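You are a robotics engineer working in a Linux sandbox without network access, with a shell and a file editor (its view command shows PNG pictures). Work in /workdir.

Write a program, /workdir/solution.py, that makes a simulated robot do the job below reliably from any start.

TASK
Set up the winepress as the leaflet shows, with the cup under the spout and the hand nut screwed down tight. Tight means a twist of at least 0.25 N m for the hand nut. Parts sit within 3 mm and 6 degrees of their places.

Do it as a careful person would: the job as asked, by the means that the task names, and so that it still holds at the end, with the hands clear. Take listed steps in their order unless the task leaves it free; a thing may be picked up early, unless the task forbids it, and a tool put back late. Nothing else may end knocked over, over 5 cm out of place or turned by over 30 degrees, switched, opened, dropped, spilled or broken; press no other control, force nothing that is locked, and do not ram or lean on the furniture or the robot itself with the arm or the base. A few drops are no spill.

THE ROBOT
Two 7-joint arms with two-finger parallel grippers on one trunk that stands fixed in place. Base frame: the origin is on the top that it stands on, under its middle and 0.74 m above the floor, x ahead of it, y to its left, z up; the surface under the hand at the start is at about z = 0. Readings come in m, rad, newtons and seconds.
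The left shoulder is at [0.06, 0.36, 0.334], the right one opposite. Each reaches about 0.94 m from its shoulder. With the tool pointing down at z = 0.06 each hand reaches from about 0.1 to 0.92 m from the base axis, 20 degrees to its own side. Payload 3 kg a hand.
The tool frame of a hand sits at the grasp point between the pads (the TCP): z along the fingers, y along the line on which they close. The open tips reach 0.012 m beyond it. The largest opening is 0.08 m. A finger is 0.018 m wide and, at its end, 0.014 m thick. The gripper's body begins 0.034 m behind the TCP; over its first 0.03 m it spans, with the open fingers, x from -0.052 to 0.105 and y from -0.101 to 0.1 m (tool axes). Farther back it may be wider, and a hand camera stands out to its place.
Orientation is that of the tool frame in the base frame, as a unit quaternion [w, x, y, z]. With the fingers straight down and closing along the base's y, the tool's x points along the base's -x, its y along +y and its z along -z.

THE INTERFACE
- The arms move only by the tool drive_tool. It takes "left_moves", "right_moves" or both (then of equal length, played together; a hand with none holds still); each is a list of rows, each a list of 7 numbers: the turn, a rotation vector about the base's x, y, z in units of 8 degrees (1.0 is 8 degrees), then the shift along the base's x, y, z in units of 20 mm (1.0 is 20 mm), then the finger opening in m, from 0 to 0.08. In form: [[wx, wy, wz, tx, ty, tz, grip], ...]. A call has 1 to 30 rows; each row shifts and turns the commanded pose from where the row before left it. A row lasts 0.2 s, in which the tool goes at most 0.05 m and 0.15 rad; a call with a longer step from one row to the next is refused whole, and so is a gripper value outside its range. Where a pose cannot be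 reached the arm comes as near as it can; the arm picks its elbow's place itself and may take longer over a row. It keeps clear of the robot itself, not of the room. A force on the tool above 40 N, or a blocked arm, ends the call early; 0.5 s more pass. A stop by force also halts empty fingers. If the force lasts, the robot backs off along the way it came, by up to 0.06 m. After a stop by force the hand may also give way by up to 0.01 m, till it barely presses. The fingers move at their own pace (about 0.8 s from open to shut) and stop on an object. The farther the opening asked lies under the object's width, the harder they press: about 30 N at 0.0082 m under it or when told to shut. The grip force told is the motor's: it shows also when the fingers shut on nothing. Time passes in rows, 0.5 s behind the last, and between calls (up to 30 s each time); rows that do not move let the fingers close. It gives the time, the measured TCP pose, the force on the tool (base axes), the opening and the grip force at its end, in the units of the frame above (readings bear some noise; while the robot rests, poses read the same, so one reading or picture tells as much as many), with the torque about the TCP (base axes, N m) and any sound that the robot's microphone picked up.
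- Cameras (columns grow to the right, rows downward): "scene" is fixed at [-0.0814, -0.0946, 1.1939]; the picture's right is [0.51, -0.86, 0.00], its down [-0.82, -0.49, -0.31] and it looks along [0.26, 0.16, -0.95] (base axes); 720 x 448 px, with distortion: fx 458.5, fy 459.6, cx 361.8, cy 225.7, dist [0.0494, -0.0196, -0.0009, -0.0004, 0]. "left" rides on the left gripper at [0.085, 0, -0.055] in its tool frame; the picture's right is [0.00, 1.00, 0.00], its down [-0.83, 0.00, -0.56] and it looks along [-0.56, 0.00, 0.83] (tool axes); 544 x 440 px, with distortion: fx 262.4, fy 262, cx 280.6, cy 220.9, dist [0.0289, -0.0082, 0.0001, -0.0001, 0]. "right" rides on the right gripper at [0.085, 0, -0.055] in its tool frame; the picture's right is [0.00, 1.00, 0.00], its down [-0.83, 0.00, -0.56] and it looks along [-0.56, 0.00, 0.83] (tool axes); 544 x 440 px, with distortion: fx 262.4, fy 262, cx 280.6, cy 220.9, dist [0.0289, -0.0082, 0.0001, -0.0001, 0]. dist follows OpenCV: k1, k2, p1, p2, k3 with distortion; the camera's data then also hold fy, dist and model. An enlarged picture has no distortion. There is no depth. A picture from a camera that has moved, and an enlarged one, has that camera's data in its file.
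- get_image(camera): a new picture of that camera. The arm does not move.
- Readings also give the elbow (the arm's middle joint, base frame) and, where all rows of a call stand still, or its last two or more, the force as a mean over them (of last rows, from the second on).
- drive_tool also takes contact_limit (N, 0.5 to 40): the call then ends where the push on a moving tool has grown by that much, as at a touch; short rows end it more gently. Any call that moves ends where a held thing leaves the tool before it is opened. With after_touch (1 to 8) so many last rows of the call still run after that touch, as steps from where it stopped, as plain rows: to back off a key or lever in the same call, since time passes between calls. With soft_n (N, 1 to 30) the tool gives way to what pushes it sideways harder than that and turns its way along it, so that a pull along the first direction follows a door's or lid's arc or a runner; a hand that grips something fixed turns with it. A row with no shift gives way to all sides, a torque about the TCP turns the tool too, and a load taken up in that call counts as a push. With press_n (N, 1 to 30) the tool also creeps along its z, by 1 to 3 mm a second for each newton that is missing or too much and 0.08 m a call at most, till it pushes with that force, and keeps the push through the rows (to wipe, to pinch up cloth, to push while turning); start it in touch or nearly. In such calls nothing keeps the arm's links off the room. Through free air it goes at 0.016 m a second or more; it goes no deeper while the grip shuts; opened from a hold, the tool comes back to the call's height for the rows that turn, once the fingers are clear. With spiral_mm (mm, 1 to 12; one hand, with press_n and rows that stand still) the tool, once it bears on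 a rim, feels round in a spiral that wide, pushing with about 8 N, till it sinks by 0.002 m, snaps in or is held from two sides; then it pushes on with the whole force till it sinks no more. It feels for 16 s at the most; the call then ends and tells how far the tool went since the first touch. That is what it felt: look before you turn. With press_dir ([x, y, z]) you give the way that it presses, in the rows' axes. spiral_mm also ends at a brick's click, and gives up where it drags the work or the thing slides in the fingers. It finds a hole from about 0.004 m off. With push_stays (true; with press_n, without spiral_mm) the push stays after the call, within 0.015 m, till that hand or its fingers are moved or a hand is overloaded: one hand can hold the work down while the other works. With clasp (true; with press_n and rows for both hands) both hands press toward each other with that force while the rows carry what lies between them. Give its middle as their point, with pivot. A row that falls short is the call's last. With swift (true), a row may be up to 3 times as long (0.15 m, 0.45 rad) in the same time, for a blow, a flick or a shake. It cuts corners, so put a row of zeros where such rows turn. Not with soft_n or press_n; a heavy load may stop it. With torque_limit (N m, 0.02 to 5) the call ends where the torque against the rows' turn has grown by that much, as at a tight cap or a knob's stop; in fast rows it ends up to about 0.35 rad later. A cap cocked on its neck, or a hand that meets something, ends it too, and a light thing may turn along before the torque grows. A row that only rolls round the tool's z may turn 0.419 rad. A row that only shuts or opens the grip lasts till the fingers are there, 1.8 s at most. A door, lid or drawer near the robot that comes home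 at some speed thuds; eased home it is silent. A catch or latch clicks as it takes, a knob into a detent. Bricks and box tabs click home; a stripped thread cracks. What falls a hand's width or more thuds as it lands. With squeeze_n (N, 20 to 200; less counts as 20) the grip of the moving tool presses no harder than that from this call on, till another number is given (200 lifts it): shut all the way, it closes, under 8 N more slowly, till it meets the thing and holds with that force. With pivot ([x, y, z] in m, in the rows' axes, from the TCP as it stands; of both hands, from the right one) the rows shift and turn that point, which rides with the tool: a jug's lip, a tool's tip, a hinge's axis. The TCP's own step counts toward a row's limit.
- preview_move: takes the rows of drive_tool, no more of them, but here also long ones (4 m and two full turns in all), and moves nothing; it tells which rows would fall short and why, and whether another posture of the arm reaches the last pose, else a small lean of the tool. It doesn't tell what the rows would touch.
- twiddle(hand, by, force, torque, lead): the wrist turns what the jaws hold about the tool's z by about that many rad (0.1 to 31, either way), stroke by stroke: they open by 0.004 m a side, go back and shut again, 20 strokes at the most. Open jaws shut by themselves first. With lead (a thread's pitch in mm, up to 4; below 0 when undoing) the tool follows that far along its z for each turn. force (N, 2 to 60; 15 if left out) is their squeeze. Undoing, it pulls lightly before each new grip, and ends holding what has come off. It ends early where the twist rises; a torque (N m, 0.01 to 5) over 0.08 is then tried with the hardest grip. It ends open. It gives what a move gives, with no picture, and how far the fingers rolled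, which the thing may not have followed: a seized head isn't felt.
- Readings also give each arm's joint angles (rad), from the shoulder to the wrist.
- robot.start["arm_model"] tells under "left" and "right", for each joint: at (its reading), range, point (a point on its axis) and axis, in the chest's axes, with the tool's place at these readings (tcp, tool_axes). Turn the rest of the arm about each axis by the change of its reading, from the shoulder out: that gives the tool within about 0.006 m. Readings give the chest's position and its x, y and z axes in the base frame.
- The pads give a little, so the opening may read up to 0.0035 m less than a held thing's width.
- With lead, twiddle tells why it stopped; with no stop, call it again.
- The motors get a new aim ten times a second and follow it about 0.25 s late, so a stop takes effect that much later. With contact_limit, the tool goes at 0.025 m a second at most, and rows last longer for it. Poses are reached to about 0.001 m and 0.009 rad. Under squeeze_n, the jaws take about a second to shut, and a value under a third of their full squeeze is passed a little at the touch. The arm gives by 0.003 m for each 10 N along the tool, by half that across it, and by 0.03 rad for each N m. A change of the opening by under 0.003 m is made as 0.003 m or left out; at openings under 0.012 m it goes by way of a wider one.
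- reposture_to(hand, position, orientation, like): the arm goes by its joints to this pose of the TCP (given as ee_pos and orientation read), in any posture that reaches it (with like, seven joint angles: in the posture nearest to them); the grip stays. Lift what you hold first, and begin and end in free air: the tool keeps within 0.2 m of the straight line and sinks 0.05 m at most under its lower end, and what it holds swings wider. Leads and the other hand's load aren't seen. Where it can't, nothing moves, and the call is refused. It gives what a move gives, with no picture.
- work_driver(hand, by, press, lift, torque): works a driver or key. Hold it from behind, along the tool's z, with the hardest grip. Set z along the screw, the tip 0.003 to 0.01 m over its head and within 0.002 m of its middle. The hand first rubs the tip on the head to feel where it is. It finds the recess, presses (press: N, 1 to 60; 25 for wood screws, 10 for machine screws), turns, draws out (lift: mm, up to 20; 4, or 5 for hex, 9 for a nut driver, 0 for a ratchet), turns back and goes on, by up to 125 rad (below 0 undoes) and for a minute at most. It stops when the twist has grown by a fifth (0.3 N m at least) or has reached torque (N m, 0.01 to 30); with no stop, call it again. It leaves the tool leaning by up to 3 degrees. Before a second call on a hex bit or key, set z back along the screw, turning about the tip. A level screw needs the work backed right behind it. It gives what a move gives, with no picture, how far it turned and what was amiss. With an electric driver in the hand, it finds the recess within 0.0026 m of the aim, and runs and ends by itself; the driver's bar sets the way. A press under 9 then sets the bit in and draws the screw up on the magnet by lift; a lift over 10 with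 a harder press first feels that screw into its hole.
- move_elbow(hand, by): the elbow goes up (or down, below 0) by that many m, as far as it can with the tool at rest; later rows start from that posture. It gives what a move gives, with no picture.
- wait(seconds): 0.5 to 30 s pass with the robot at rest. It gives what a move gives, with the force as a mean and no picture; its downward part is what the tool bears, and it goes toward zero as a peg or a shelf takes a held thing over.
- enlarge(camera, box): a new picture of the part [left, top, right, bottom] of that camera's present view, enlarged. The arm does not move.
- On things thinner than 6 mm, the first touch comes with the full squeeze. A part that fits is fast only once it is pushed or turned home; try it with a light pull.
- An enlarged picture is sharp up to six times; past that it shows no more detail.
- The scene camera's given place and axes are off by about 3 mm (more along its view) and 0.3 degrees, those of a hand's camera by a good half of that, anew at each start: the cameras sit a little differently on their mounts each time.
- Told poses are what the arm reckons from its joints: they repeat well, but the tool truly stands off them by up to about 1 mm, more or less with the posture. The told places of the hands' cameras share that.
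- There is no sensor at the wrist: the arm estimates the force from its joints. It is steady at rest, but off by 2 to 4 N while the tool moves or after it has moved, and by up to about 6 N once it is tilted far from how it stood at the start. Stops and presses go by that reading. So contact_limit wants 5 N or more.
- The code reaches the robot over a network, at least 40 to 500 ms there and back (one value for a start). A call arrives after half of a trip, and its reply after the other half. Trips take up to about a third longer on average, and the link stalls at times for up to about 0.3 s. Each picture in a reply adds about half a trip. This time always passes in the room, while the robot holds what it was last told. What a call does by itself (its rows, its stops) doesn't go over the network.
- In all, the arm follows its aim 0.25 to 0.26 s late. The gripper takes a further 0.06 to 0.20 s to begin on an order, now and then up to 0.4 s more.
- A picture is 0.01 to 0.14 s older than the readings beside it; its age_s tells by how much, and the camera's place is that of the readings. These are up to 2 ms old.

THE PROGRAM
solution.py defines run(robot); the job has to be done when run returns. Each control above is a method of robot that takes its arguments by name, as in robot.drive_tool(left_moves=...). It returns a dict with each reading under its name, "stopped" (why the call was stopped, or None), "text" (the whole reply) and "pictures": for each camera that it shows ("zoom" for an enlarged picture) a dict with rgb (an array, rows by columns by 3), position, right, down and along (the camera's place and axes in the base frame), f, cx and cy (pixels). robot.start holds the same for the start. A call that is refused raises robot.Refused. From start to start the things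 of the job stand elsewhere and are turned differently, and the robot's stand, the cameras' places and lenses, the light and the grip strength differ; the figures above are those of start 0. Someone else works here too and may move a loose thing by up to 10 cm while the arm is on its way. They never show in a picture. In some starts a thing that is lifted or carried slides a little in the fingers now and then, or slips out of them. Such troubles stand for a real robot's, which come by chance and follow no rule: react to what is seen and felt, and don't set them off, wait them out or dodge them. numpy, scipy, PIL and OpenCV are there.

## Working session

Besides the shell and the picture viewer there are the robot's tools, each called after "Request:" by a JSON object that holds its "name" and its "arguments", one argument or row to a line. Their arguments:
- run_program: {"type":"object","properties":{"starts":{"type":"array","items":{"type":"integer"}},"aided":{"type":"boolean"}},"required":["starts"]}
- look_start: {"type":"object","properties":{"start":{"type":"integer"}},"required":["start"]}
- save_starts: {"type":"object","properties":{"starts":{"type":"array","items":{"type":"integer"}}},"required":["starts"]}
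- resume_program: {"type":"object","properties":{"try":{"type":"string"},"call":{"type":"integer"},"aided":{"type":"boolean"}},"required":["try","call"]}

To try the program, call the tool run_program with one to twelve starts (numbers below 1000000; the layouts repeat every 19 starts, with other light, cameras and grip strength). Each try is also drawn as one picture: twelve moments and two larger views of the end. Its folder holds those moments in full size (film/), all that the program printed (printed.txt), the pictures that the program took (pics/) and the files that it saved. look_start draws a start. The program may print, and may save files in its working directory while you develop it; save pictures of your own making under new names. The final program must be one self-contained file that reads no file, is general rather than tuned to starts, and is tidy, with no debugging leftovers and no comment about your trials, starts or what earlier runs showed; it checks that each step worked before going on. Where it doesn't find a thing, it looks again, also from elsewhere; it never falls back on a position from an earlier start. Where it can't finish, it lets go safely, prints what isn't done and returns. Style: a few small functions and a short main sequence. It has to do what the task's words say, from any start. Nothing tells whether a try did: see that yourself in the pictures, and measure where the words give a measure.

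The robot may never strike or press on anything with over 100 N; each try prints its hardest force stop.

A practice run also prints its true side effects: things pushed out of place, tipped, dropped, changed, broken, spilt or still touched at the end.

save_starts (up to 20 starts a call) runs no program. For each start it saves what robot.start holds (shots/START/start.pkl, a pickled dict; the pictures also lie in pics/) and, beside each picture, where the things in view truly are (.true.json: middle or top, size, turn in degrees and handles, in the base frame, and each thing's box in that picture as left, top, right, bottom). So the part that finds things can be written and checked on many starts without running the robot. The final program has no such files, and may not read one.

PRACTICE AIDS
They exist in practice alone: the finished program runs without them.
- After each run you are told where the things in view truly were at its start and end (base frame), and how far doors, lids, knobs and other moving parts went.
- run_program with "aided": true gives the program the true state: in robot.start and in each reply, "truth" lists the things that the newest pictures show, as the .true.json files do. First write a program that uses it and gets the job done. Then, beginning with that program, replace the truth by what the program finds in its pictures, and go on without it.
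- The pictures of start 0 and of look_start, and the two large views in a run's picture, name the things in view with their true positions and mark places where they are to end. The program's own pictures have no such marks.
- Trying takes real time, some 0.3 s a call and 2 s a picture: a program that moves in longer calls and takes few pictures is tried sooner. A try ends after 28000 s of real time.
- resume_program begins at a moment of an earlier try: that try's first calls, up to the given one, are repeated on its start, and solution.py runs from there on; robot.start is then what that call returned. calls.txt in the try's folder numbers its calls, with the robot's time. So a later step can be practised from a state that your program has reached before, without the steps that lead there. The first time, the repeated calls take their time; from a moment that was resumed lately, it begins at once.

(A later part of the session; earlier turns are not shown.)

```bash
cd /workdir && wc -l src/*.py && cat src/a_geom.py src/d_parts.py src/e_arm.py
```

```text
  198 src/a_geom.py
  204 src/b_vis.py
  138 src/c_find.py
  118 src/d_parts.py
  202 src/e_arm.py
  108 src/f_hand.py
  190 src/g_bench.py
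  126 src/h_look.py
  416 src/i_work.py
 1700 total
"""Sets up the winepress: cup, half boards, two layers of blocks, plate, washer and hand nut.

Lengths are in metres, angles in radians, and poses are 4 x 4 matrices in the base frame.
"""
from contextlib import suppress
from dataclasses import dataclass
from functools import cached_property
from itertools import chain, product

import cv2
import numpy as np
from scipy import ndimage
from scipy.linalg import eigh
from scipy.optimize import least_squares
from scipy.sparse.csgraph import shortest_path
from scipy.spatial import ConvexHull, cKDTree
from scipy.spatial.transform import Rotation

MM = 0.001
DEG = np.pi / 180
UP = np.array([0.0, 0.0, 1.0])
HANDS = ("left", "right")


# ---------------------------------------------------------------- poses and shapes

def frame(position=(0, 0, 0), turn=(0, 0, 0)):
    pose = np.eye(4)
    pose[:3, :3], pose[:3, 3] = Rotation.from_rotvec(turn).as_matrix(), position
    return pose


def flat(x=0.0, y=0.0, z=0.0, yaw=0.0):
    return frame((x, y, z), (0, 0, yaw))


def tool(x, y, z, yaw=0.0, lean=0.0):
    """A hand that points down; its wrist leans toward the yaw's heading, away from its camera."""
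    return flat(x, y, z, yaw) @ frame(turn=(0, np.pi + lean, 0))


def shifted(pose, by):
    return frame(by) @ pose


def apply(pose, points):
    return points @ pose[:3, :3].T + pose[:3, 3]


def inverse(pose):
    return np.linalg.inv(pose)


def yaw_of(pose):
    return np.arctan2(pose[1, 0], pose[0, 0])


def turn_between(a, b):
    return Rotation.from_matrix(b[:3, :3] @ a[:3, :3].T).as_rotvec()


def gap(a, b):
    return np.linalg.norm(a[:3, 3] - b[:3, 3])


def unit(vectors):
    return vectors / (np.linalg.norm(vectors, axis=-1, keepdims=True) + 1e-12)


def box(x0, x1, y0, y1, z0, z1):
    """Corners of a box; like the other building blocks it takes millimetres."""
    return np.array(list(product((x0, x1), (y0, y1), (z0, z1)))) * MM


def circle(radius, z, x=0.0, y=0.0, start=0.0, end=2 * np.pi, count=49):
    angle = np.linspace(start, end, count)
    return np.c_[x + radius * np.cos(angle), y + radius * np.sin(angle), np.full(count, z)] * MM


def disc(radius, z0, z1, **where):
    return np.r_[circle(radius, z0, **where), circle(radius, z1, **where)]


def around(solid, count):
    return [apply(flat(yaw=2 * np.pi * i / count), solid) for i in range(count)]


def mirrored(solid):
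    return [solid, solid * (-1, 1, 1)]


def spaced(a, b, step):
    count = max(1, round(np.linalg.norm(b - a) / step))
    return a + (np.arange(count)[:, None] + 0.5) / count * (b - a)


class Shape:
    """A union of convex solids, with points along its edges and along the lines drawn on it.

    rim is the width of the blue band along its upper edge, if it has one.
    """

    def __init__(self, solids, lines=(), step=1.5 * MM, rim=0.0):
        hulls = [ConvexHull(solid) for solid in solids]
        self.planes = [np.unique(hull.equations.round(7), axis=0) for hull in hulls]
        self.solids, self.corners, self.rim = solids, np.concatenate(solids), rim
        self.middle = (self.corners.min(0) + self.corners.max(0)) / 2
        self.radius = np.linalg.norm(self.corners - self.middle, axis=1).max()
        rows = []
        for hull in hulls:
            for i, k in np.argwhere(hull.neighbors > np.arange(len(hull.neighbors))[:, None]):
                faces = hull.equations[[i, hull.neighbors[i, k]], :3]
                if faces[0] @ faces[1] < 0.9999:
                    a, b = hull.points[np.delete(hull.simplices[i], k)]
                    rows += [(point, unit(b - a), *faces) for point in spaced(a, b, step)]
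        rows = np.array(rows)
        point, one, other = rows[:, 0], rows[:, 2], rows[:, 3]
        sides = (one - other, other - one, one + other)
        filled = sum(self.distance(point + 0.3 * MM * unit(side)) < -0.1 * MM for side in sides)
        self.sharp = (one * other).sum(1) < 0.85
        keep = np.where(self.sharp, filled % 2 == 0, filled == 0)
        drawn = [(point, unit(b - a), (0, 0, 0), (0, 0, 0))
                 for line in lines for a, b in zip(line, line[1:]) for point in spaced(a, b, step)]
        self.edges = np.concatenate([rows[keep], np.reshape(drawn, (-1, 4, 3))])
        self.sharp = np.r_[self.sharp[keep], np.ones(len(drawn), bool)]

    @cached_property
    def skin(self):
        """About sixty points spread over the edges."""
        return self.edges[::len(self.edges) // 60 + 1, 0]

    def distance(self, points):
        """A lower bound of each point's distance from the shape, negative inside."""
        return np.min([(points @ planes[:, :3].T + planes[:, 3]).max(-1) for planes in self.planes], axis=0)

    def hides(self, eye, points, margin=-0.1 * MM):
        """Which points cannot be seen from the eye because the shape is in the way."""
        hidden = np.zeros(len(points), bool)
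        for planes in self.planes:
            height = points @ planes[:, :3].T + planes[:, 3] - margin
            slope = (eye - points) @ planes[:, :3].T
            crossing = -height / np.where(np.abs(slope) < 1e-12, 1e-12, slope)
            enters = np.where(slope < 0, crossing, 0).max(1)
            hidden |= np.maximum(enters, 0) < np.minimum(np.where(slope < 0, 1, crossing).min(1), 1)
        return hidden

    def outline(self, eye):
        """Points and directions of the edges that show from the eye."""
        point, along, one, other = self.edges.transpose(1, 0, 2)
        front, back = (((eye - point) * face).sum(1) >= 0 for face in (one, other))
        shows = np.flatnonzero(np.where(self.sharp, front | back, front != back))
        shows = shows[~self.hides(eye, point[shows])]
        return point[shows], along[shows]


def line(*points):
    return np.array(points) * MM


PRESS = Shape(
    [box(-114.6, 193.3, -104.3, 104.3, 0, 12), disc(99.6, 61.6, 81.2), box(95, 131, -10.8, 10.8, 60, 72),
     disc(77.8, 84.5, 96), disc(66.7, 96, 140), *around(box(68.8, 76.6, -9.9, 9.9, 96, 164.8), 20),
     np.r_[disc(8, 139, 245), circle(6, 247)]],
    [circle(32.2, 12, x=146.4), circle(34, 12, x=146.4), circle(95, 81.2), circle(77.8, 138.6), circle(77.8, 151.2)],
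    step=3 * MM)
HALF_BOARD = Shape(
    [disc(66.3, 0, 14, start=0.0377, end=np.pi - 0.0377, count=33),
     np.r_[box(-19, 19, 26.5, 40.5, 14, 25), box(-16, 16, 26.5, 40.5, 25, 30)],
     *mirrored(np.r_[box(41.4, 50, 7.5, 29.5, 14, 14), box(44, 50, 7.5, 29.5, 14, 20)])],
    [circle(9.5, 14, start=0.27, end=np.pi - 0.27, count=13)])
BLOCK = Shape(
    [box(-50, 50, -10, 10, 4, 22),
     *[np.r_[box(*wide, -10, 10, low, low), box(*narrow, -10, 10, high, high)]
       for wide, narrow in (((-19.5, 19.5), (-17.6, 17.6)), ((40.7, 50), (42.5, 50)), ((-40.7, -50), (-42.5, -50)))
       for low, high in ((4, 0), (22, 26))]])
PLATE = Shape([disc(43, 0, 6.5), disc(18, 6.5, 21)], [circle(8.8, 21)])
WASHER = Shape([disc(18, 0, 7)], [circle(10, 7)])
PEG_REST = Shape([disc(42, 0, 2, count=13), disc(7, 2, 13, count=13)], step=1)
NUT = Shape([disc(24, 8, 24), disc(15, 0, 8),
             *around(np.r_[disc(5.8, 9.7, 22.3, x=22.6, count=17), disc(4.2, 8, 24, x=22.6, count=17)], 6)],
            [circle(8.5, 24), circle(10, 0)])
CUP = Shape([np.concatenate([circle(*ring, count=33)
                             for ring in ((25, 0), (26.8, 0.5), (28, 1.8), (28.5, 3.5), (28.7, 38.8))])], rim=2.4 * MM)
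LEAFLET = Shape(
    [np.r_[box(-210, 210, -96, -94, 3, 3), box(-210, 210, 52.4, 54.4, 265, 266)]],
    [line((50, -90.6, 14), (152, -90.6, 14), (152, -57.6, 72.5), (50, -57.6, 72.5), (50, -90.6, 14))], step=6 * MM)
FINGER = Shape([box(-9, 9, 0, 15, -6, 12), np.r_[box(-9, 9, 7, 15, -6, -6), box(-11, 11, 12, 27, -40, -25)]],
               step=5 * MM)
PRESS_BULK = Shape([box(-115, 194, -105, 105, 0, 8.5), disc(101, 12, 82, count=25), box(95, 131, -11, 11, 60, 72),
                    disc(79, 82, 140, count=25), *around(box(68, 77, -21, 21, 140, 165), 12),
                    disc(8, 140, 247, count=13)], step=1)
LEAFLET_BULK = Shape([np.r_[box(-210, 210, -96, 96, 0, 3), box(-210, 210, 52, 56, 265, 266)]], step=1)
WALL = Shape([box(0, 300, -1500, 1500, -100, 1500)], step=1)
ARM_BASE = Shape([np.r_[disc(80, 0, 60, count=13), circle(60, 140, count=13), box(-110, 65, -108, 108, 0, 30)],
                  disc(60, 140, 390, count=13)], step=1)
SHOULDER = Shape([box(-58, 58, -130, 130, 272, 395)], step=1)
POLE = Shape([disc(48, 0, 70, count=13), box(-125, 68, -25, 25, 65, 120),
              np.r_[circle(19, 100, x=-5, count=9), circle(19, 1100, x=-205, count=9)]], step=1)


# ---------------------------------------------------------------- the parts and their seats

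@dataclass(eq=False)
class Grasp:
    """The hand's pose in a part's frame, the part's width between the pads, and the opening to come in with."""
    pose: np.ndarray
    width: float
    gape: float


def pinch(width, sole, x=0, y=0, yaw=0, spare=24, *, lean=0):
    """A grasp in mm and degrees: the pads' middle over x, y, and the lowest edge of the finger tips at sole."""
    height = sole + 7 * np.cos(lean * DEG) + 9 * abs(np.sin(lean * DEG))
    pose = tool(x * MM, y * MM, height * MM, yaw * DEG, lean * DEG) @ frame((0, 0, -5 * MM))
    return Grasp(pose, width * MM, min(width + spare, 80) * MM)


def resting(shape, turn=(0, 0, 0)):
    """The pose of a shape that is turned like this and rests on the table, its middle over the origin."""
    pose = frame(turn=turn) @ frame(-shape.middle)
    return shifted(pose, -lowest(Thing(shape, pose)) * UP)


class Stance:
    """A way for a part to rest on the table.

    turns: in how many turns about the vertical it looks the same (0: in any).
    pinches: how to take it, told from the table under its middle; each is tried at all the leans.
    tips: the leans from which it can be tipped over by a quarter turn.
    askew: pinches that will do only for dragging it.
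    """

    def __init__(self, shape, turns, pinches, leans=(0, 22, 10, 33, 45, 60, -12, -25), turn=(0, 0, 0),
                 tips=(), askew=()):
        self.pose, self.turns = resting(shape, np.multiply(turn, DEG)), turns
        self.yaws = np.arange(0, 360 / turns, 8) * DEG if turns else [0]
        self.grasps, self.tips, self.drags = (
            [pinch(*each, lean=lean) for lean in angles for each in holds]
            for holds, angles in ((pinches, leans), (pinches, tips), (askew, (0, 25, 50))))
        for grasp in self.grasps + self.tips + self.drags:
            grasp.pose = inverse(self.pose) @ grasp.pose


@dataclass(eq=False)
class Kind:
    """A kind of loose part. Its first stance is upright; each other one is tipped into the one before."""
    name: str
    shape: Shape
    count: int
    colour: tuple
    stances: list
    squeeze: float = 200

    def stance_of(self, pose):
        return max(self.stances, key=lambda stance: stance.pose[2, :3] @ pose[2, :3])

    def same_poses(self, pose):
        stance = self.stance_of(pose)
        count = stance.turns or 18
        return [pose @ inverse(stance.pose) @ flat(yaw=2 * np.pi * i / count) @ stance.pose for i in range(count)]


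ASKEW = [(42, sole, x, 0, yaw) for sole in (7, 16) for x in (-25, 25) for yaw in (-45, 45)]
PLATES = Kind("pressure plate", PLATE, 1, ((-1.3, -0.02, -0.1), (0.35, 0.05, 0.06)), [Stance(PLATE, 0, [(36, 8.5)])])
NUTS = Kind("hand nut", NUT, 1, ((-0.75, 0.68, -0.02), (0.5, 0.2, 0.1)),
            [Stance(NUT, 6, [(50, 5)]), Stance(NUT, 1, [(57, 14, 0, -4, -90)], turn=(90, 0, 0), tips=(55, 62)),
             Stance(NUT, 6, [(57, 6, 0, 0, -90)], turn=(180, 0, 0), tips=(50, 53))])
HALF_BOARDS = Kind("half board", HALF_BOARD, 2, ((-0.2, 0.22, 0.28), (0.22, 0.05, 0.08)),
                   [Stance(HALF_BOARD, 1, [(width, 15.5, 0, -0.9, yaw + back, spare) for back in (0, 180)
                                           for width, yaw, spare in ((14, 0, 24), (38, 90, 13))])])
BLOCKS = Kind("block", BLOCK, 4, ((-0.7, 0.28, 0.2), (0.35, 0.09, 0.14)),
              [Stance(BLOCK, 2, [(20, 7, x) for x in (0, -35, 35)], askew=ASKEW),
               Stance(BLOCK, 2, [(20, 76, -5)], turn=(0, -90, 0), tips=(-45, -55, -35)),
               Stance(BLOCK, 2, [(26, 2, x) for x in (44, 11, -11)], turn=(90, 0, 0), tips=(45, 55), askew=ASKEW)])
WASHERS = Kind("washer", WASHER, 1, ((-0.2, 0.17, 0.56), (0.4, 0.08, 0.13)),
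               [Stance(WASHER, 0, [(36, 1)], (0, 22, 10, 33, 45, -12, -25))])
CUPS = Kind("cup", CUP, 1, ((-0.4, -0.02, -0.09), (0.4, 0.035, 0.045)),
            [Stance(CUP, 0, [(58, 15)]), Stance(CUP, 1, [(58, 18, 3)], turn=(0, 90, 0), tips=(55, 62)),
             Stance(CUP, 0, [(58, 18)], turn=(0, 180, 0), tips=(55, 62))], squeeze=20)
KINDS = {kind.shape: kind for kind in (PLATES, NUTS, HALF_BOARDS, BLOCKS, WASHERS, CUPS)}


@dataclass(eq=False)
class Step:
    """A step of the leaflet.

    seats: where the parts go, in the press's frame (x from the spindle toward the spout).
    grasps: those that leave the hand room at the seat.
    way: offsets from the seat through which the part comes in; it is aligned at the last one.
    play: by how much the fingers open to let go.
    """
    name: str
    kind: Kind
    seats: list
    grasps: list
    way: list
    play: float = 12 * MM


STEPS = [
    Step("cup under the spout", CUPS, [flat(0.1464, 0, 0.012)], [pinch(58, 15, lean=lean) for lean in (22, 33, 45)],
         [(0.03, 0, 0.075), (0.025, 0, 0.004), (0, 0, 0.004)]),
    Step("half boards", HALF_BOARDS, [flat(yaw=yaw) @ flat(y=0.5 * MM, z=0.14) for yaw in (0, np.pi)],
         [pinch(14, 15.2, 12, 33.5, lean=30), pinch(14, 15.2, -12, 33.5, 180, lean=30)],
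         [(0, 0.02, 0.125), (0, 0.02, 0.034), (0, 0.0003, 0.032)], 4 * MM),
    Step("lower blocks", BLOCKS, [flat(0.03, 0, 0.154, np.pi / 2), flat(-0.03, 0, 0.154, np.pi / 2)],
         [pinch(20, 17.3, 42), pinch(20, 14, 44, lean=20), pinch(20, 13, 46, lean=40)],
         [(0, 0, 0.115), (0, 0, 0.024)], 6 * MM),
    Step("upper blocks", BLOCKS, [flat(0, 0.03, 0.172), flat(0, -0.03, 0.172)],
         [pinch(20, 11, 40), pinch(20, 11, 32, lean=20), pinch(20, 11, 25, lean=45)],
         [(0, 0, 0.097), (0, 0, 0.015)], 6 * MM),
    Step("pressure plate", PLATES, [flat(z=0.198)], PLATES.stances[0].grasps[:2], [(0, 0, 0.087), (0, 0, 0.055)]),
    Step("washer", WASHERS, [flat(z=0.219)], WASHERS.stances[0].grasps[:1], [(0, 0, 0.066), (0, 0, 0.034)]),
    Step("hand nut", NUTS, [flat(z=0.238)], NUTS.stances[0].grasps[:2], [(0, 0, 0.05), (0, 0, 0.015)]),
]
NUT_DOWN = flat(z=0.226)


# ---------------------------------------------------------------- the arms

EASY = np.array([0, -0.3, 0, 2.3, 0, 1.2, -0.8])
PARKED = np.array([0, -0.8, 0, 1.45, 0, 2.2, -0.8])
CAMERA = frame((0.085, 0, -0.055), (0, -34.17 * DEG, 0)) @ flat(yaw=np.pi / 2)
HAND_SPHERES = np.array(
    [(0, y, z, 21) for y in range(-82, 83, 20) for z in (-54, -85)]
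    + [(-36, 0, -57, 21), (-36, 0, -70, 21), (88, 0, -61, 24), (55, 0, -79, 14), (0, 0, -130, 48), (0, 0, -185, 52),
       (0, 62, -130, 28), (0, -62, -130, 28)]) * MM
FOREARM_SPHERES = np.array([(300, 0, 66), (230, 0, 62), (165, 35, 52), (115, 72, 38), (65, 82, 42), (0, 75, 60),
                            (0, 0, 58)]) * MM
FINGER_SPHERES = np.array([(3, 7.5, 4.5, 7.5), (-3, 7.5, 4.5, 7.5), (0, 9, -7, 9), (0, 16, -22, 12)]) * MM


def fingers(pose, opening):
    return [Thing(FINGER, pose @ flat(yaw=yaw) @ flat(y=opening / 2)) for yaw in (0, np.pi)]


def backed_off(pose):
    return pose @ frame((0, 0, -0.07))


def aimed(orientation, target, distance):
    """The hand's pose, turned like the one given, that puts the target in the middle of its camera's view."""
    return shifted(orientation, target - apply(orientation @ CAMERA, distance * UP))


class Arm:
    """An arm's kinematics, for many postures at once."""

    def __init__(self, start, hand):
        model, chest = start["arm_model"][hand], np.array(start["chest position"])
        self.at, self.limits = np.array(model["at"]), np.transpose(model["range"])
        self.points, self.axes = model["point"] + chest, unit(np.array(model["axis"], float))
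        self.side = np.sign(self.axes[0, 2])
        self.tool = frame(model["tcp"] + chest, Rotation.from_matrix(np.transpose(model["tool_axes"])).as_rotvec())

    def forward(self, postures):
        """The hand's poses, and each joint's place and axis."""
        turn, shift, points, axes = np.tile(np.eye(3), (len(postures), 1, 1)), 0, [], []
        for point, axis, angle in zip(self.points, self.axes, (postures - self.at).T):
            points.append(turn @ point + shift), axes.append(turn @ axis)
            turn = turn @ Rotation.from_rotvec(angle[:, None] * axis).as_matrix()
            shift = points[-1] - turn @ point
        poses = np.tile(np.eye(4), (len(postures), 1, 1))
        poses[:, :3, :3], poses[:, :3, 3] = turn, shift
        return poses @ self.tool, np.stack(points, 1), np.stack(axes, 1)

    def solve(self, postures, goals, rounds):
        """Postures near the given ones that reach the goals, and by how much they miss them."""
        for left in range(rounds, -1, -1):
            poses, points, axes = self.forward(postures)
            turn = Rotation.from_matrix(goals[:, :3, :3] @ poses[:, :3, :3].transpose(0, 2, 1)).as_rotvec()
            miss = np.c_[goals[:, :3, 3] - poses[:, :3, 3], turn]
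            if not left:
                return postures, np.abs(miss).max(1)
            moves = np.concatenate([np.cross(axes, poses[:, None, :3, 3] - points), axes], 2)
            undo = moves @ np.linalg.inv(moves.transpose(0, 2, 1) @ moves + 1e-4 * np.eye(6))
            low, high = np.maximum(0.4 - np.abs(postures[None] - self.limits[:, None]), 0)
            wish = (low - high) * (left > 4)
            step = wish + (undo @ (miss - (wish[:, None] @ moves)[:, 0])[..., None])[..., 0]
            postures = np.clip(postures + step / np.maximum(1, np.abs(step).max(1, keepdims=True) / 0.3), *self.limits)

    def postures_for(self, goals, swivel):
        """Postures that reach the goals, with the elbow swung aside by about the swivel."""
        reach = goals[:, :2, 3] - self.points[0, :2]
        heading, yaw = np.arctan2(reach[:, 1], reach[:, 0]), np.arctan2(-goals[:, 0, 1], goals[:, 1, 1])
        postures = np.tile(EASY + swivel * np.array([-0.9, 0.4 * swivel, 1, 0, -0.5, 0, 0]), (len(goals), 1))
        postures[:, 0] += self.side * heading
        postures[:, 6] += (self.side * (heading - yaw) - EASY[6] + np.pi) % (2 * np.pi) - np.pi
        return self.solve(np.clip(postures, *self.limits), goals, 24)

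    def legs(self, a, b):
        """Postures on the straight way from a to b, so close that the robot makes no detour of its own between them.

        It would where the hand sags by 0.05 m, or swings out by 0.2 m.
        """
        places = self.forward(np.linspace(a, b, 9))[0][:, :3, 3]
        sag = places[[0, -1], 2].min() - places[:, 2].min()
        swing = np.linalg.norm(places - np.linspace(places[0], places[-1], 9), axis=1).max()
        if sag < 0.025 and swing < 0.14 and np.abs(b - a)[:6].max() < 1.2:
            return [b]
        return self.legs(a, (a + b) / 2) + self.legs((a + b) / 2, b)

    def spheres(self, postures, opening, load=None):
        """Centres and radii of spheres that wrap the arm, its hand and what that carries."""
        poses, points, axes = self.forward(postures)
        jaw = FINGER_SPHERES + (0, opening / 2, 0, 0)
        parts = [HAND_SPHERES, jaw, jaw * (1, -1, 1, 1)]
        if load:
            parts.append(np.c_[apply(load.pose, load.shape.skin), np.zeros(len(load.shape.skin))])
        hand = np.concatenate(parts)
        upper, elbow, wrist, roll = (points[:, i] for i in (2, 3, 5, 6))
        forearm = axes[:, 4] * np.sign(((wrist - elbow) * axes[:, 4]).sum(1, keepdims=True))
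        links = [(upper, 0.068), (roll - 0.107 * poses[:, :3, 2], 0.052)]
        links += [(elbow + side * axes[:, 3], 0.066) for side in (-0.055, 0, 0.055)]
        links += [(wrist - back * forearm + self.side * aside * axes[:, 5], radius)
                  for back, aside, radius in FOREARM_SPHERES]
        centres = np.concatenate([hand[:, :3] @ poses[:, :3, :3].transpose(0, 2, 1) + poses[:, None, :3, 3],
                                  np.stack([centre for centre, _ in links], 1)], 1)
        return centres, np.r_[hand[:, 3], [radius for _, radius in links]]


@dataclass
class Mover:
    """Plans for one arm among obstacles, each given with the berth it wants, and the other arm's spheres."""
    arm: Arm
    opening: float
    load: Thing
    obstacles: list
    other_arm: tuple

    @cached_property
    def other_arm_tree(self):
        return cKDTree(self.other_arm[0][0])

    def clearance(self, postures, floor):
        centres, radii = self.arm.spheres(postures, self.opening, self.load)
        room = np.full(centres.shape[:2], 0.05)
        radii = np.broadcast_to(radii, room.shape)
        for thing, berth in self.obstacles:
            near = np.linalg.norm(centres - thing.middle, axis=-1) - radii < thing.shape.radius + berth + 0.05
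            room[near] = np.minimum(room[near], thing.distance(centres[near]) - radii[near] - berth)
        distance, which = self.other_arm_tree.query(centres, 3)
        room = np.minimum(room, (distance - self.other_arm[1][which]).min(-1) - radii - 0.015)
        return np.minimum(room, 5 * (centres[..., 2] - radii - floor)).min(1)

    def trace(self, postures, ways, floor=-5 * MM):
        """Follows each way in straight lines; gives how comfortable that is, or -inf where it cannot be done."""
        trail, worst = [postures], 0
        for a, b in zip(ways.transpose(1, 0, 2, 3), ways.transpose(1, 0, 2, 3)[1:]):
            count = int(np.linalg.norm((b - a)[:, :3, 3], axis=1).max() / 0.04) + 1
            for share in np.arange(1, count + 1) / count:
                goals = b.copy()
                goals[:, :3, 3] = (a + share * (b - a))[:, :3, 3]
                postures, miss = self.arm.solve(postures, goals, 3)
                trail.append(postures)
                worst = np.maximum(worst, miss)
        trail = np.array(trail)
        low, high = self.arm.limits
        slack = np.minimum(trail - low - (0, 0, 0, 0.35, 0, 0, 0), high - trail).min((0, 2))
        able = (worst < MM) & (slack > 0.04)
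        room = np.full(len(ways), -1.0)
        if able.any():
            room[able] = self.clearance(trail[:, able].reshape(-1, 7), floor).reshape(len(trail), -1).min(0)
        comfort = np.minimum(slack / 0.3, 1) + np.minimum(room / 0.015, 1) - 0.1 * np.abs(trail[-1][:, [2, 4]]).sum(1)
        return np.where(able & (room > 0), comfort, -np.inf)

    def rate(self, ways):
        """For each way, the comfort of the best posture to begin it in, and that posture."""
        ways = np.array(ways)
        comforts, starts = np.full(len(ways), -np.inf), np.zeros((len(ways), 7))
        for swivel in (0, 0.7, -0.7, 1.5, -1.5):
            postures, miss = self.arm.postures_for(ways[:, 0], swivel)
            tried = np.flatnonzero((miss < MM) & (comforts < 1.5))
            if len(tried):
                comfort = self.trace(postures[tried], ways[tried])
                better = tried[comfort > comforts[tried]]
                comforts[tried], starts[better] = np.maximum(comforts[tried], comfort), postures[better]
        return comforts, starts

    def strain(self, a, b, floor, least_room):
        """The cost of going from one posture to another: for passing close to things, and for carrying high."""
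        postures = np.linspace(a, b, 33)
        room, places = self.clearance(postures, floor), self.arm.forward(postures)[0][:, :3, 3]
        if room.min() < least_room:
            return np.inf
        toll = np.maximum(1 - room / 0.03, 0) + places[:, 2] * bool(self.load)
        return 15 * toll @ np.linalg.norm(np.gradient(places, axis=0), axis=1)

    def waypoints(self, start, goal):
        """The start, the goal, and postures to go by: backed off, raised, drawn away from the trunk, and folded up."""
        seeds = np.array([start, goal, (start + goal) / 2])
        poses = self.arm.forward(seeds)[0]
        heights, nodes = poses[:, 2, 3], [seeds[:2], self.arm.solve(seeds, backed_off(poses), 12)[0]]
        for ahead, rise, level in ((0, 0.02, heights[:2].max()), (0, 0.04, 0.12), (0, 0.07, 0.2), (0, 0.1, 0.33),
                                   (0, 0.15, 0.45), (0.08, 0.04, 0.12), (0.1, 0.1, 0.33)):
            raised = shifted(poses, (ahead, 0, 0))
            raised[:, 2, 3] = np.maximum(heights + rise, level)
            nodes.append(self.arm.solve(seeds, raised, 12)[0])
        return np.concatenate([*nodes, [np.r_[seed[0], PARKED[1:6], seed[6]] for seed in seeds], [PARKED, EASY]])

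    def route(self, start, goal, floor):
        """Postures to go through, joint by joint, from the start to the goal; None if there is no free route."""
        nodes = self.waypoints(start, goal)
        least_room = np.full(len(nodes), 8 * MM)
        least_room[:2] = np.minimum(8 * MM, self.clearance(nodes[:2], floor) - 2 * MM)
        cost, checked = 0.4 + np.abs(nodes[:, None] - nodes).max(-1), set()
        while True:
            length, before = shortest_path(cost, return_predecessors=True, indices=0)
            if np.isinf(length[1]):
                return None
            route = [1]
            while route[0] != 0:
                route.insert(0, before[route[0]])
            if not (fresh := set(zip(route, route[1:])) - checked):
                return nodes[route[1:]]
            for a, b in fresh:
                cost[b, a] = cost[a, b] = cost[a, b] + self.strain(nodes[a], nodes[b], floor, least_room[[a, b]].min())
                checked |= {(a, b), (b, a)}
```

```bash
cd /workdir && cat src/f_hand.py src/g_bench.py
```

```text
# ---------------------------------------------------------------- the robot's controls

class Trouble(Exception):
    """Something did not go as planned; the message tells what."""


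class Stuck(Exception):
    """Trying again will not help."""


class Hand:
    """An arm with its gripper and camera.

    load: what it holds, in the tool's frame. way_out: the poses that lead from where it is back into free air.
    mount: how its camera sits off its told place. drift: how the pose reading is off the camera's steadier one.
    """

    def __init__(self, robot, name):
        self.robot, self.name, self.arm = robot, name, Arm(robot.start, name)
        self.readings, self.lens = dict(robot.start), robot.start["pictures"][name]
        self.opening, self.load, self.lost_at, self.way_out = 0.08, None, None, []
        self.mount, self.drift = np.eye(4), np.eye(4)
        self.attempt, self.failures = None, []

    def call(self, control, **arguments):
        """Runs a control; gives why it was stopped, or None."""
        try:
            self.readings.update(getattr(self.robot, control)(**arguments))
        except self.robot.Refused as refusal:
            raise Trouble(f"{control} was refused: {refusal}") from None
        stopped = self.readings["stopped"]
        if self.load and ("left the tool" in (stopped or "") or self.is_empty):
            self.readings.update(self.robot.wait(seconds=2))
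            name = KINDS[self.load.shape].name
            if self.is_empty:
                self.load, self.lost_at = None, self.pose[:2, 3]
            raise Trouble(f"the {name} slipped in the {self.name} hand" + " and fell" * (not self.load))
        return stopped

    def reading(self, name):
        return np.array(self.readings[f"{self.name}_{name}"])

    @property
    def posture(self):
        return self.reading("joint angles")

    @property
    def pose(self):
        turn = Rotation.from_quat(np.roll(self.reading("orientation"), -1)).as_rotvec()
        return frame(self.reading("ee_pos"), turn) @ self.drift

    @property
    def is_empty(self):
        return self.reading("grip_width") < 4 * MM

    @property
    def held(self):
        return Thing(self.load.shape, self.pose @ self.load.pose)

    def rows(self, goal, shares):
        """The rows that go straight to the goal, each by its share of the way."""
        step = np.r_[turn_between(self.pose, goal) / (8 * DEG), (goal - self.pose)[:3, 3] / 0.02]
        return {f"{self.name}_moves": [[*(share * step).tolist(), self.opening] for share in shares]}

    def can_reach(self, goal):
        self.call("preview_move", **self.rows(goal, [1]))
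        return "fall short" not in self.readings["text"]

    def drive(self, goal, **guards):
        """Goes straight to the goal, slowing down toward it."""
        length = max(gap(self.pose, goal) / 0.012, np.linalg.norm(turn_between(self.pose, goal)) / 0.045)
        shares = -np.diff(np.linspace(1, 0, min(int(length) + 4, 31)) ** 2.5)
        return self.call("drive_tool", **self.rows(goal, shares), **guards)

    def feel(self, goal):
        """Goes toward the goal till it is there or touches something; gives the distance left."""
        for _ in range(4):
            before = self.pose
            if not self.drive(goal, contact_limit=8) or gap(before, self.pose) < 1.5 * MM:
                break
        return gap(self.pose, goal)

    def grip(self, opening, **limits):
        self.opening = float(min(opening, 0.08))
        self.call("drive_tool", **{f"{self.name}_moves": [[0, 0, 0, 0, 0, 0, self.opening]]}, **limits)

    def jump(self, posture):
        goal, self.drift = self.arm.forward(posture[None])[0][0], np.eye(4)
        stopped = self.call("reposture_to", hand=self.name, position=goal[:3, 3].tolist(), like=posture.tolist(),
                            orientation=np.roll(Rotation.from_matrix(goal[:3, :3]).as_quat(), 1).tolist())
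        if stopped or np.abs(self.posture - posture).max() > 0.3:
            raise Trouble(stopped or f"the {self.name} arm took another posture")

    def picture(self, thing=None):
        """The camera's whole view, or the part of it around the thing."""
        size = np.array(np.shape(self.lens["rgb"])[1::-1])
        middle, half = size / 2, size / 2
        if thing:
            pixels = Picture(self.lens, self.pose @ CAMERA).project(apply(thing.pose, thing.shape.corners))
            low, high = np.clip(pixels.min(0), 0, size), np.clip(pixels.max(0), 0, size)
            half = half * np.clip(1.35 * ((high - low) / size).max(), 0.2, 1)
            middle = np.clip((low + high) / 2, half, size - half)
        self.call("enlarge", camera=self.name, box=np.r_[middle - half, middle + half].round().astype(int).tolist())
        data = self.readings["pictures"]["zoom"]
        self.drift = self.drift @ inverse(self.pose) @ camera_pose(data) @ inverse(CAMERA)
        return Picture(data, camera_pose(data) @ self.mount, fingers(self.pose, self.reading("grip_width")))


# ---------------------------------------------------------------- planning and getting about

LIFT = 0.06
BASE_BERTH = 0.112
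TRAY_LEVEL = 0.066


class Bench:
    """The two hands, and what is known to stand where; in_doubt tells that the stack may have been disturbed."""

    def __init__(self, robot):
        self.hands = [Hand(robot, name) for name in HANDS]
        self.wall = self.press = self.leaflet = None
        self.loose, self.seated, self.last_seen, self.in_doubt = [], [], [], False
        self.fixed = [Thing(POLE, flat())] + [Thing(ARM_BASE, flat(*hand.arm.points[0, :2])) for hand in self.hands]

    def other(self, hand):
        return self.hands[hand is self.hands[0]]

    def things(self, but=None):
        known = [*self.fixed, self.press, self.leaflet, *self.loose, *self.seated]
        return [thing for thing in known if thing and thing is not but]

    def lacks(self, kind):
        return sum(part.shape is kind.shape for part in self.loose + self.seated) < kind.count

    def parts_at(self, step, seat, parts):
        """Those of the parts that are upright on the seat or close to it."""
        return [part for part in parts if part.shape is step.kind.shape and part.pose[2, 2] > 0.8
                and np.linalg.norm(part.middle - apply(self.press.pose @ seat, part.shape.middle)) < 0.02]

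    def open_seats(self, step):
        return [seat for seat in step.seats if not self.parts_at(step, seat, self.seated)]

    def strays(self):
        """The loose parts that lie on the stack or close to their seats."""
        misplaced = [part for step in STEPS for seat in step.seats for part in self.parts_at(step, seat, self.loose)]
        return [part for part in self.loose if part in misplaced or lowest(part) > TRAY_LEVEL]

    def mover(self, hand, opening, load=None, but=None, at_seat=False, other_posture=PARKED):
        """A planner for the hand. At a seat or at a stray part it may come close to the press and what is on it."""
        berth = 0 if at_seat or but in self.strays() else 4 * MM
        other_arm = self.other(hand).arm
        shoulder = Thing(SHOULDER, flat(*other_arm.points[0, :2], 0, other_arm.side * other_posture[0]))
        obstacles = [(Thing(WALL, self.wall), 0.03), (shoulder, 5 * MM)] + [(thing, 2 * MM) for thing in self.fixed]
        obstacles += [(part, 4 * MM) for part in self.loose if part is not but]
        obstacles += [(part, berth) for part in self.seated if not at_seat]
        if self.press:
            obstacles.append((Thing(PRESS_BULK, self.press.pose), berth))
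        if self.leaflet:
            obstacles.append((self.leaflet, 0.008))
        return Mover(hand.arm, opening, load, obstacles, other_arm.spheres(other_posture[None], 0.08))

    @property
    def floor(self):
        """The height above which fast moves meet nothing unknown."""
        return 0.048 if self.press and self.leaflet else 0.29


@dataclass
class Choice:
    """A hand, the posture that it begins in, the poses it goes through, and how it holds a part that is at the pose."""
    comfort: float = -np.inf
    hand: Hand = None
    posture: np.ndarray = None
    way: list = None
    pose: np.ndarray = None
    grasp: Grasp = None

    def __bool__(self):
        return bool(np.isfinite(self.comfort))


def best(choices):
    return max(choices, key=lambda choice: choice.comfort, default=Choice())


def choices(hand, mover, ways, poses, grasp=None):
    """One choice for each way. A hand counts for less after a failure, the more so near the same posture."""
    comforts, postures = mover.rate(ways)
    for failed in hand.failures:
        comforts -= np.where(np.abs(postures - failed).max(1) < 0.3, 1, 0.12)
    return [Choice(comfort, hand, *each, grasp) for comfort, *each in zip(comforts, postures, ways, poses)]


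def lifts_for(bench, part):
    """Ways to lift a part, as offsets; one that lies by an arm's base or under the tray is first drawn clear."""
    skin, others = apply(part.pose, part.shape.skin), bench.things(but=part)

    def room(shift):
        return min(other.distance(skin + shift).min() for other in others)

    def is_free(shift):
        berth = min(np.linalg.norm((skin + shift - hand.arm.points[0])[:, :2], axis=1).min() for hand in bench.hands)
        raised = np.c_[(skin + shift)[:, :2], np.maximum((skin + shift)[:, 2], TRAY_LEVEL)]
        return berth > BASE_BERTH and bench.press.distance(raised).min() > 3 * MM

    def way_out(ray):
        for shift in ray:
            if room(shift) < min(2 * MM, room(0)):
                return None
            if is_free(shift):
                return [shift, shift + LIFT * UP]

    if lowest(part) > TRAY_LEVEL or is_free(0):
        return [[LIFT * UP]]
    return list(filter(None, map(way_out, zip(*(circle(radius, 5, count=13)[1:] for radius in range(10, 80, 10))))))


def ways_to_take(bench, hand, grasp, poses, part=None, lifts=()):
    poses, lifts = zip(*product(poses, lifts or part and lifts_for(bench, part) or [[LIFT * UP]]))
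    ways = [[backed_off(at), at, *(shifted(at, offset) for offset in lift)]
            for at, lift in zip(np.array(poses) @ grasp.pose, lifts)]
    return choices(hand, bench.mover(hand, grasp.gape, but=part), ways, poses, grasp)


def way_to_take(bench, hand, grasp, part):
    return best(ways_to_take(bench, hand, grasp, KINDS[part.shape].same_poses(part.pose), part))


def way_to_drag(bench, part):
    """The part is drawn over the table in one of the directions that gain it the most room."""
    kind, skin = KINDS[part.shape], apply(part.pose, part.shape.skin)
    others = [Thing(WALL, bench.wall @ flat(x=-0.1)), *bench.things(but=part)]

    def room(shift):
        return sum(min(other.distance(skin + share * shift).min() for other in others) for share in (0.25, 0.5, 1))

    shifts = [shift for shift in sorted(circle(60, 1, count=13)[1:], key=room)[-3:] if room(shift) > room(0)]
    lifts = [[shift, shift + LIFT * UP] for shift in shifts]
    return best(way for hand, grasp in product(bench.hands, kind.stance_of(part.pose).drags) if lifts
                for way in ways_to_take(bench, hand, grasp, kind.same_poses(part.pose), part, lifts))


def way_to_seat(bench, hand, grasp, step, seat, part=None, misplaced=None):
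    """The way on to the seat; or, for a part that lies misplaced there, the same way backward."""
    seat, grasp = bench.press.pose @ seat, Grasp(grasp.pose, grasp.width, grasp.width + step.play)
    poses = step.kind.same_poses(misplaced.pose if misplaced else seat)
    ways = [[shifted(at, seat[:3, :3] @ offset) for offset in step.way] + [at, backed_off(at)]
            for at in np.array(poses) @ grasp.pose]
    mover = bench.mover(hand, grasp.gape, but=misplaced or part, at_seat=True)
    return best(choices(hand, mover, [way[::-1] for way in ways] if misplaced else ways, poses, grasp))


def ways_to_view(bench, hand, target, distance, leans):
    poses = [aimed(tool(0, 0, 0, yaw * DEG, lean * DEG), target, distance)
             for yaw in range(0, 360, 20) for lean in leans]
    return choices(hand, bench.mover(hand, 0.08), [[pose] for pose in poses], poses)


def clear_view(bench, part, leans):
    """A close view of a part on the press, of which the press hides as little as may be."""
    views = [view for hand in bench.hands for view in ways_to_view(bench, hand, part.middle, 0.22, leans) if view]
    skin = apply(part.pose, part.shape.skin)
    for view in views:
        view.comfort -= 4 * bench.press.hides((view.pose @ CAMERA)[:3, 3], skin, -MM).mean()
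    return best(views)


def travel(bench, hand, posture):
    """Takes the hand through free air to the posture."""
    mover = bench.mover(hand, hand.reading("grip_width"), hand.load, other_posture=bench.other(hand).posture)
    route = mover.route(hand.posture, posture, bench.floor)
    if route is None:
        raise Trouble(f"no free route for the {hand.name} arm")
    for a, b in zip([hand.posture, *route], route):
        for leg in hand.arm.legs(a, b):
            hand.jump(leg)


def park(bench, hand):
    if np.abs(hand.posture - PARKED).max() > 0.1:
        travel(bench, hand, PARKED)


def go(bench, choice):
    """Brings the chosen hand to its posture, with the other one out of the way; an empty one opens for its grasp."""
    if not choice:
        raise Trouble("out of reach")
    hand = choice.hand
    hand.attempt, gape = choice.posture, choice.grasp and not hand.load and choice.grasp.gape
    park(bench, bench.other(hand))
    if gape and gape < hand.opening:
        hand.grip(gape)
    travel(bench, hand, choice.posture)
    if gape and gape > hand.opening:
        hand.grip(gape)
    hand.call("wait", seconds=0.5)
```

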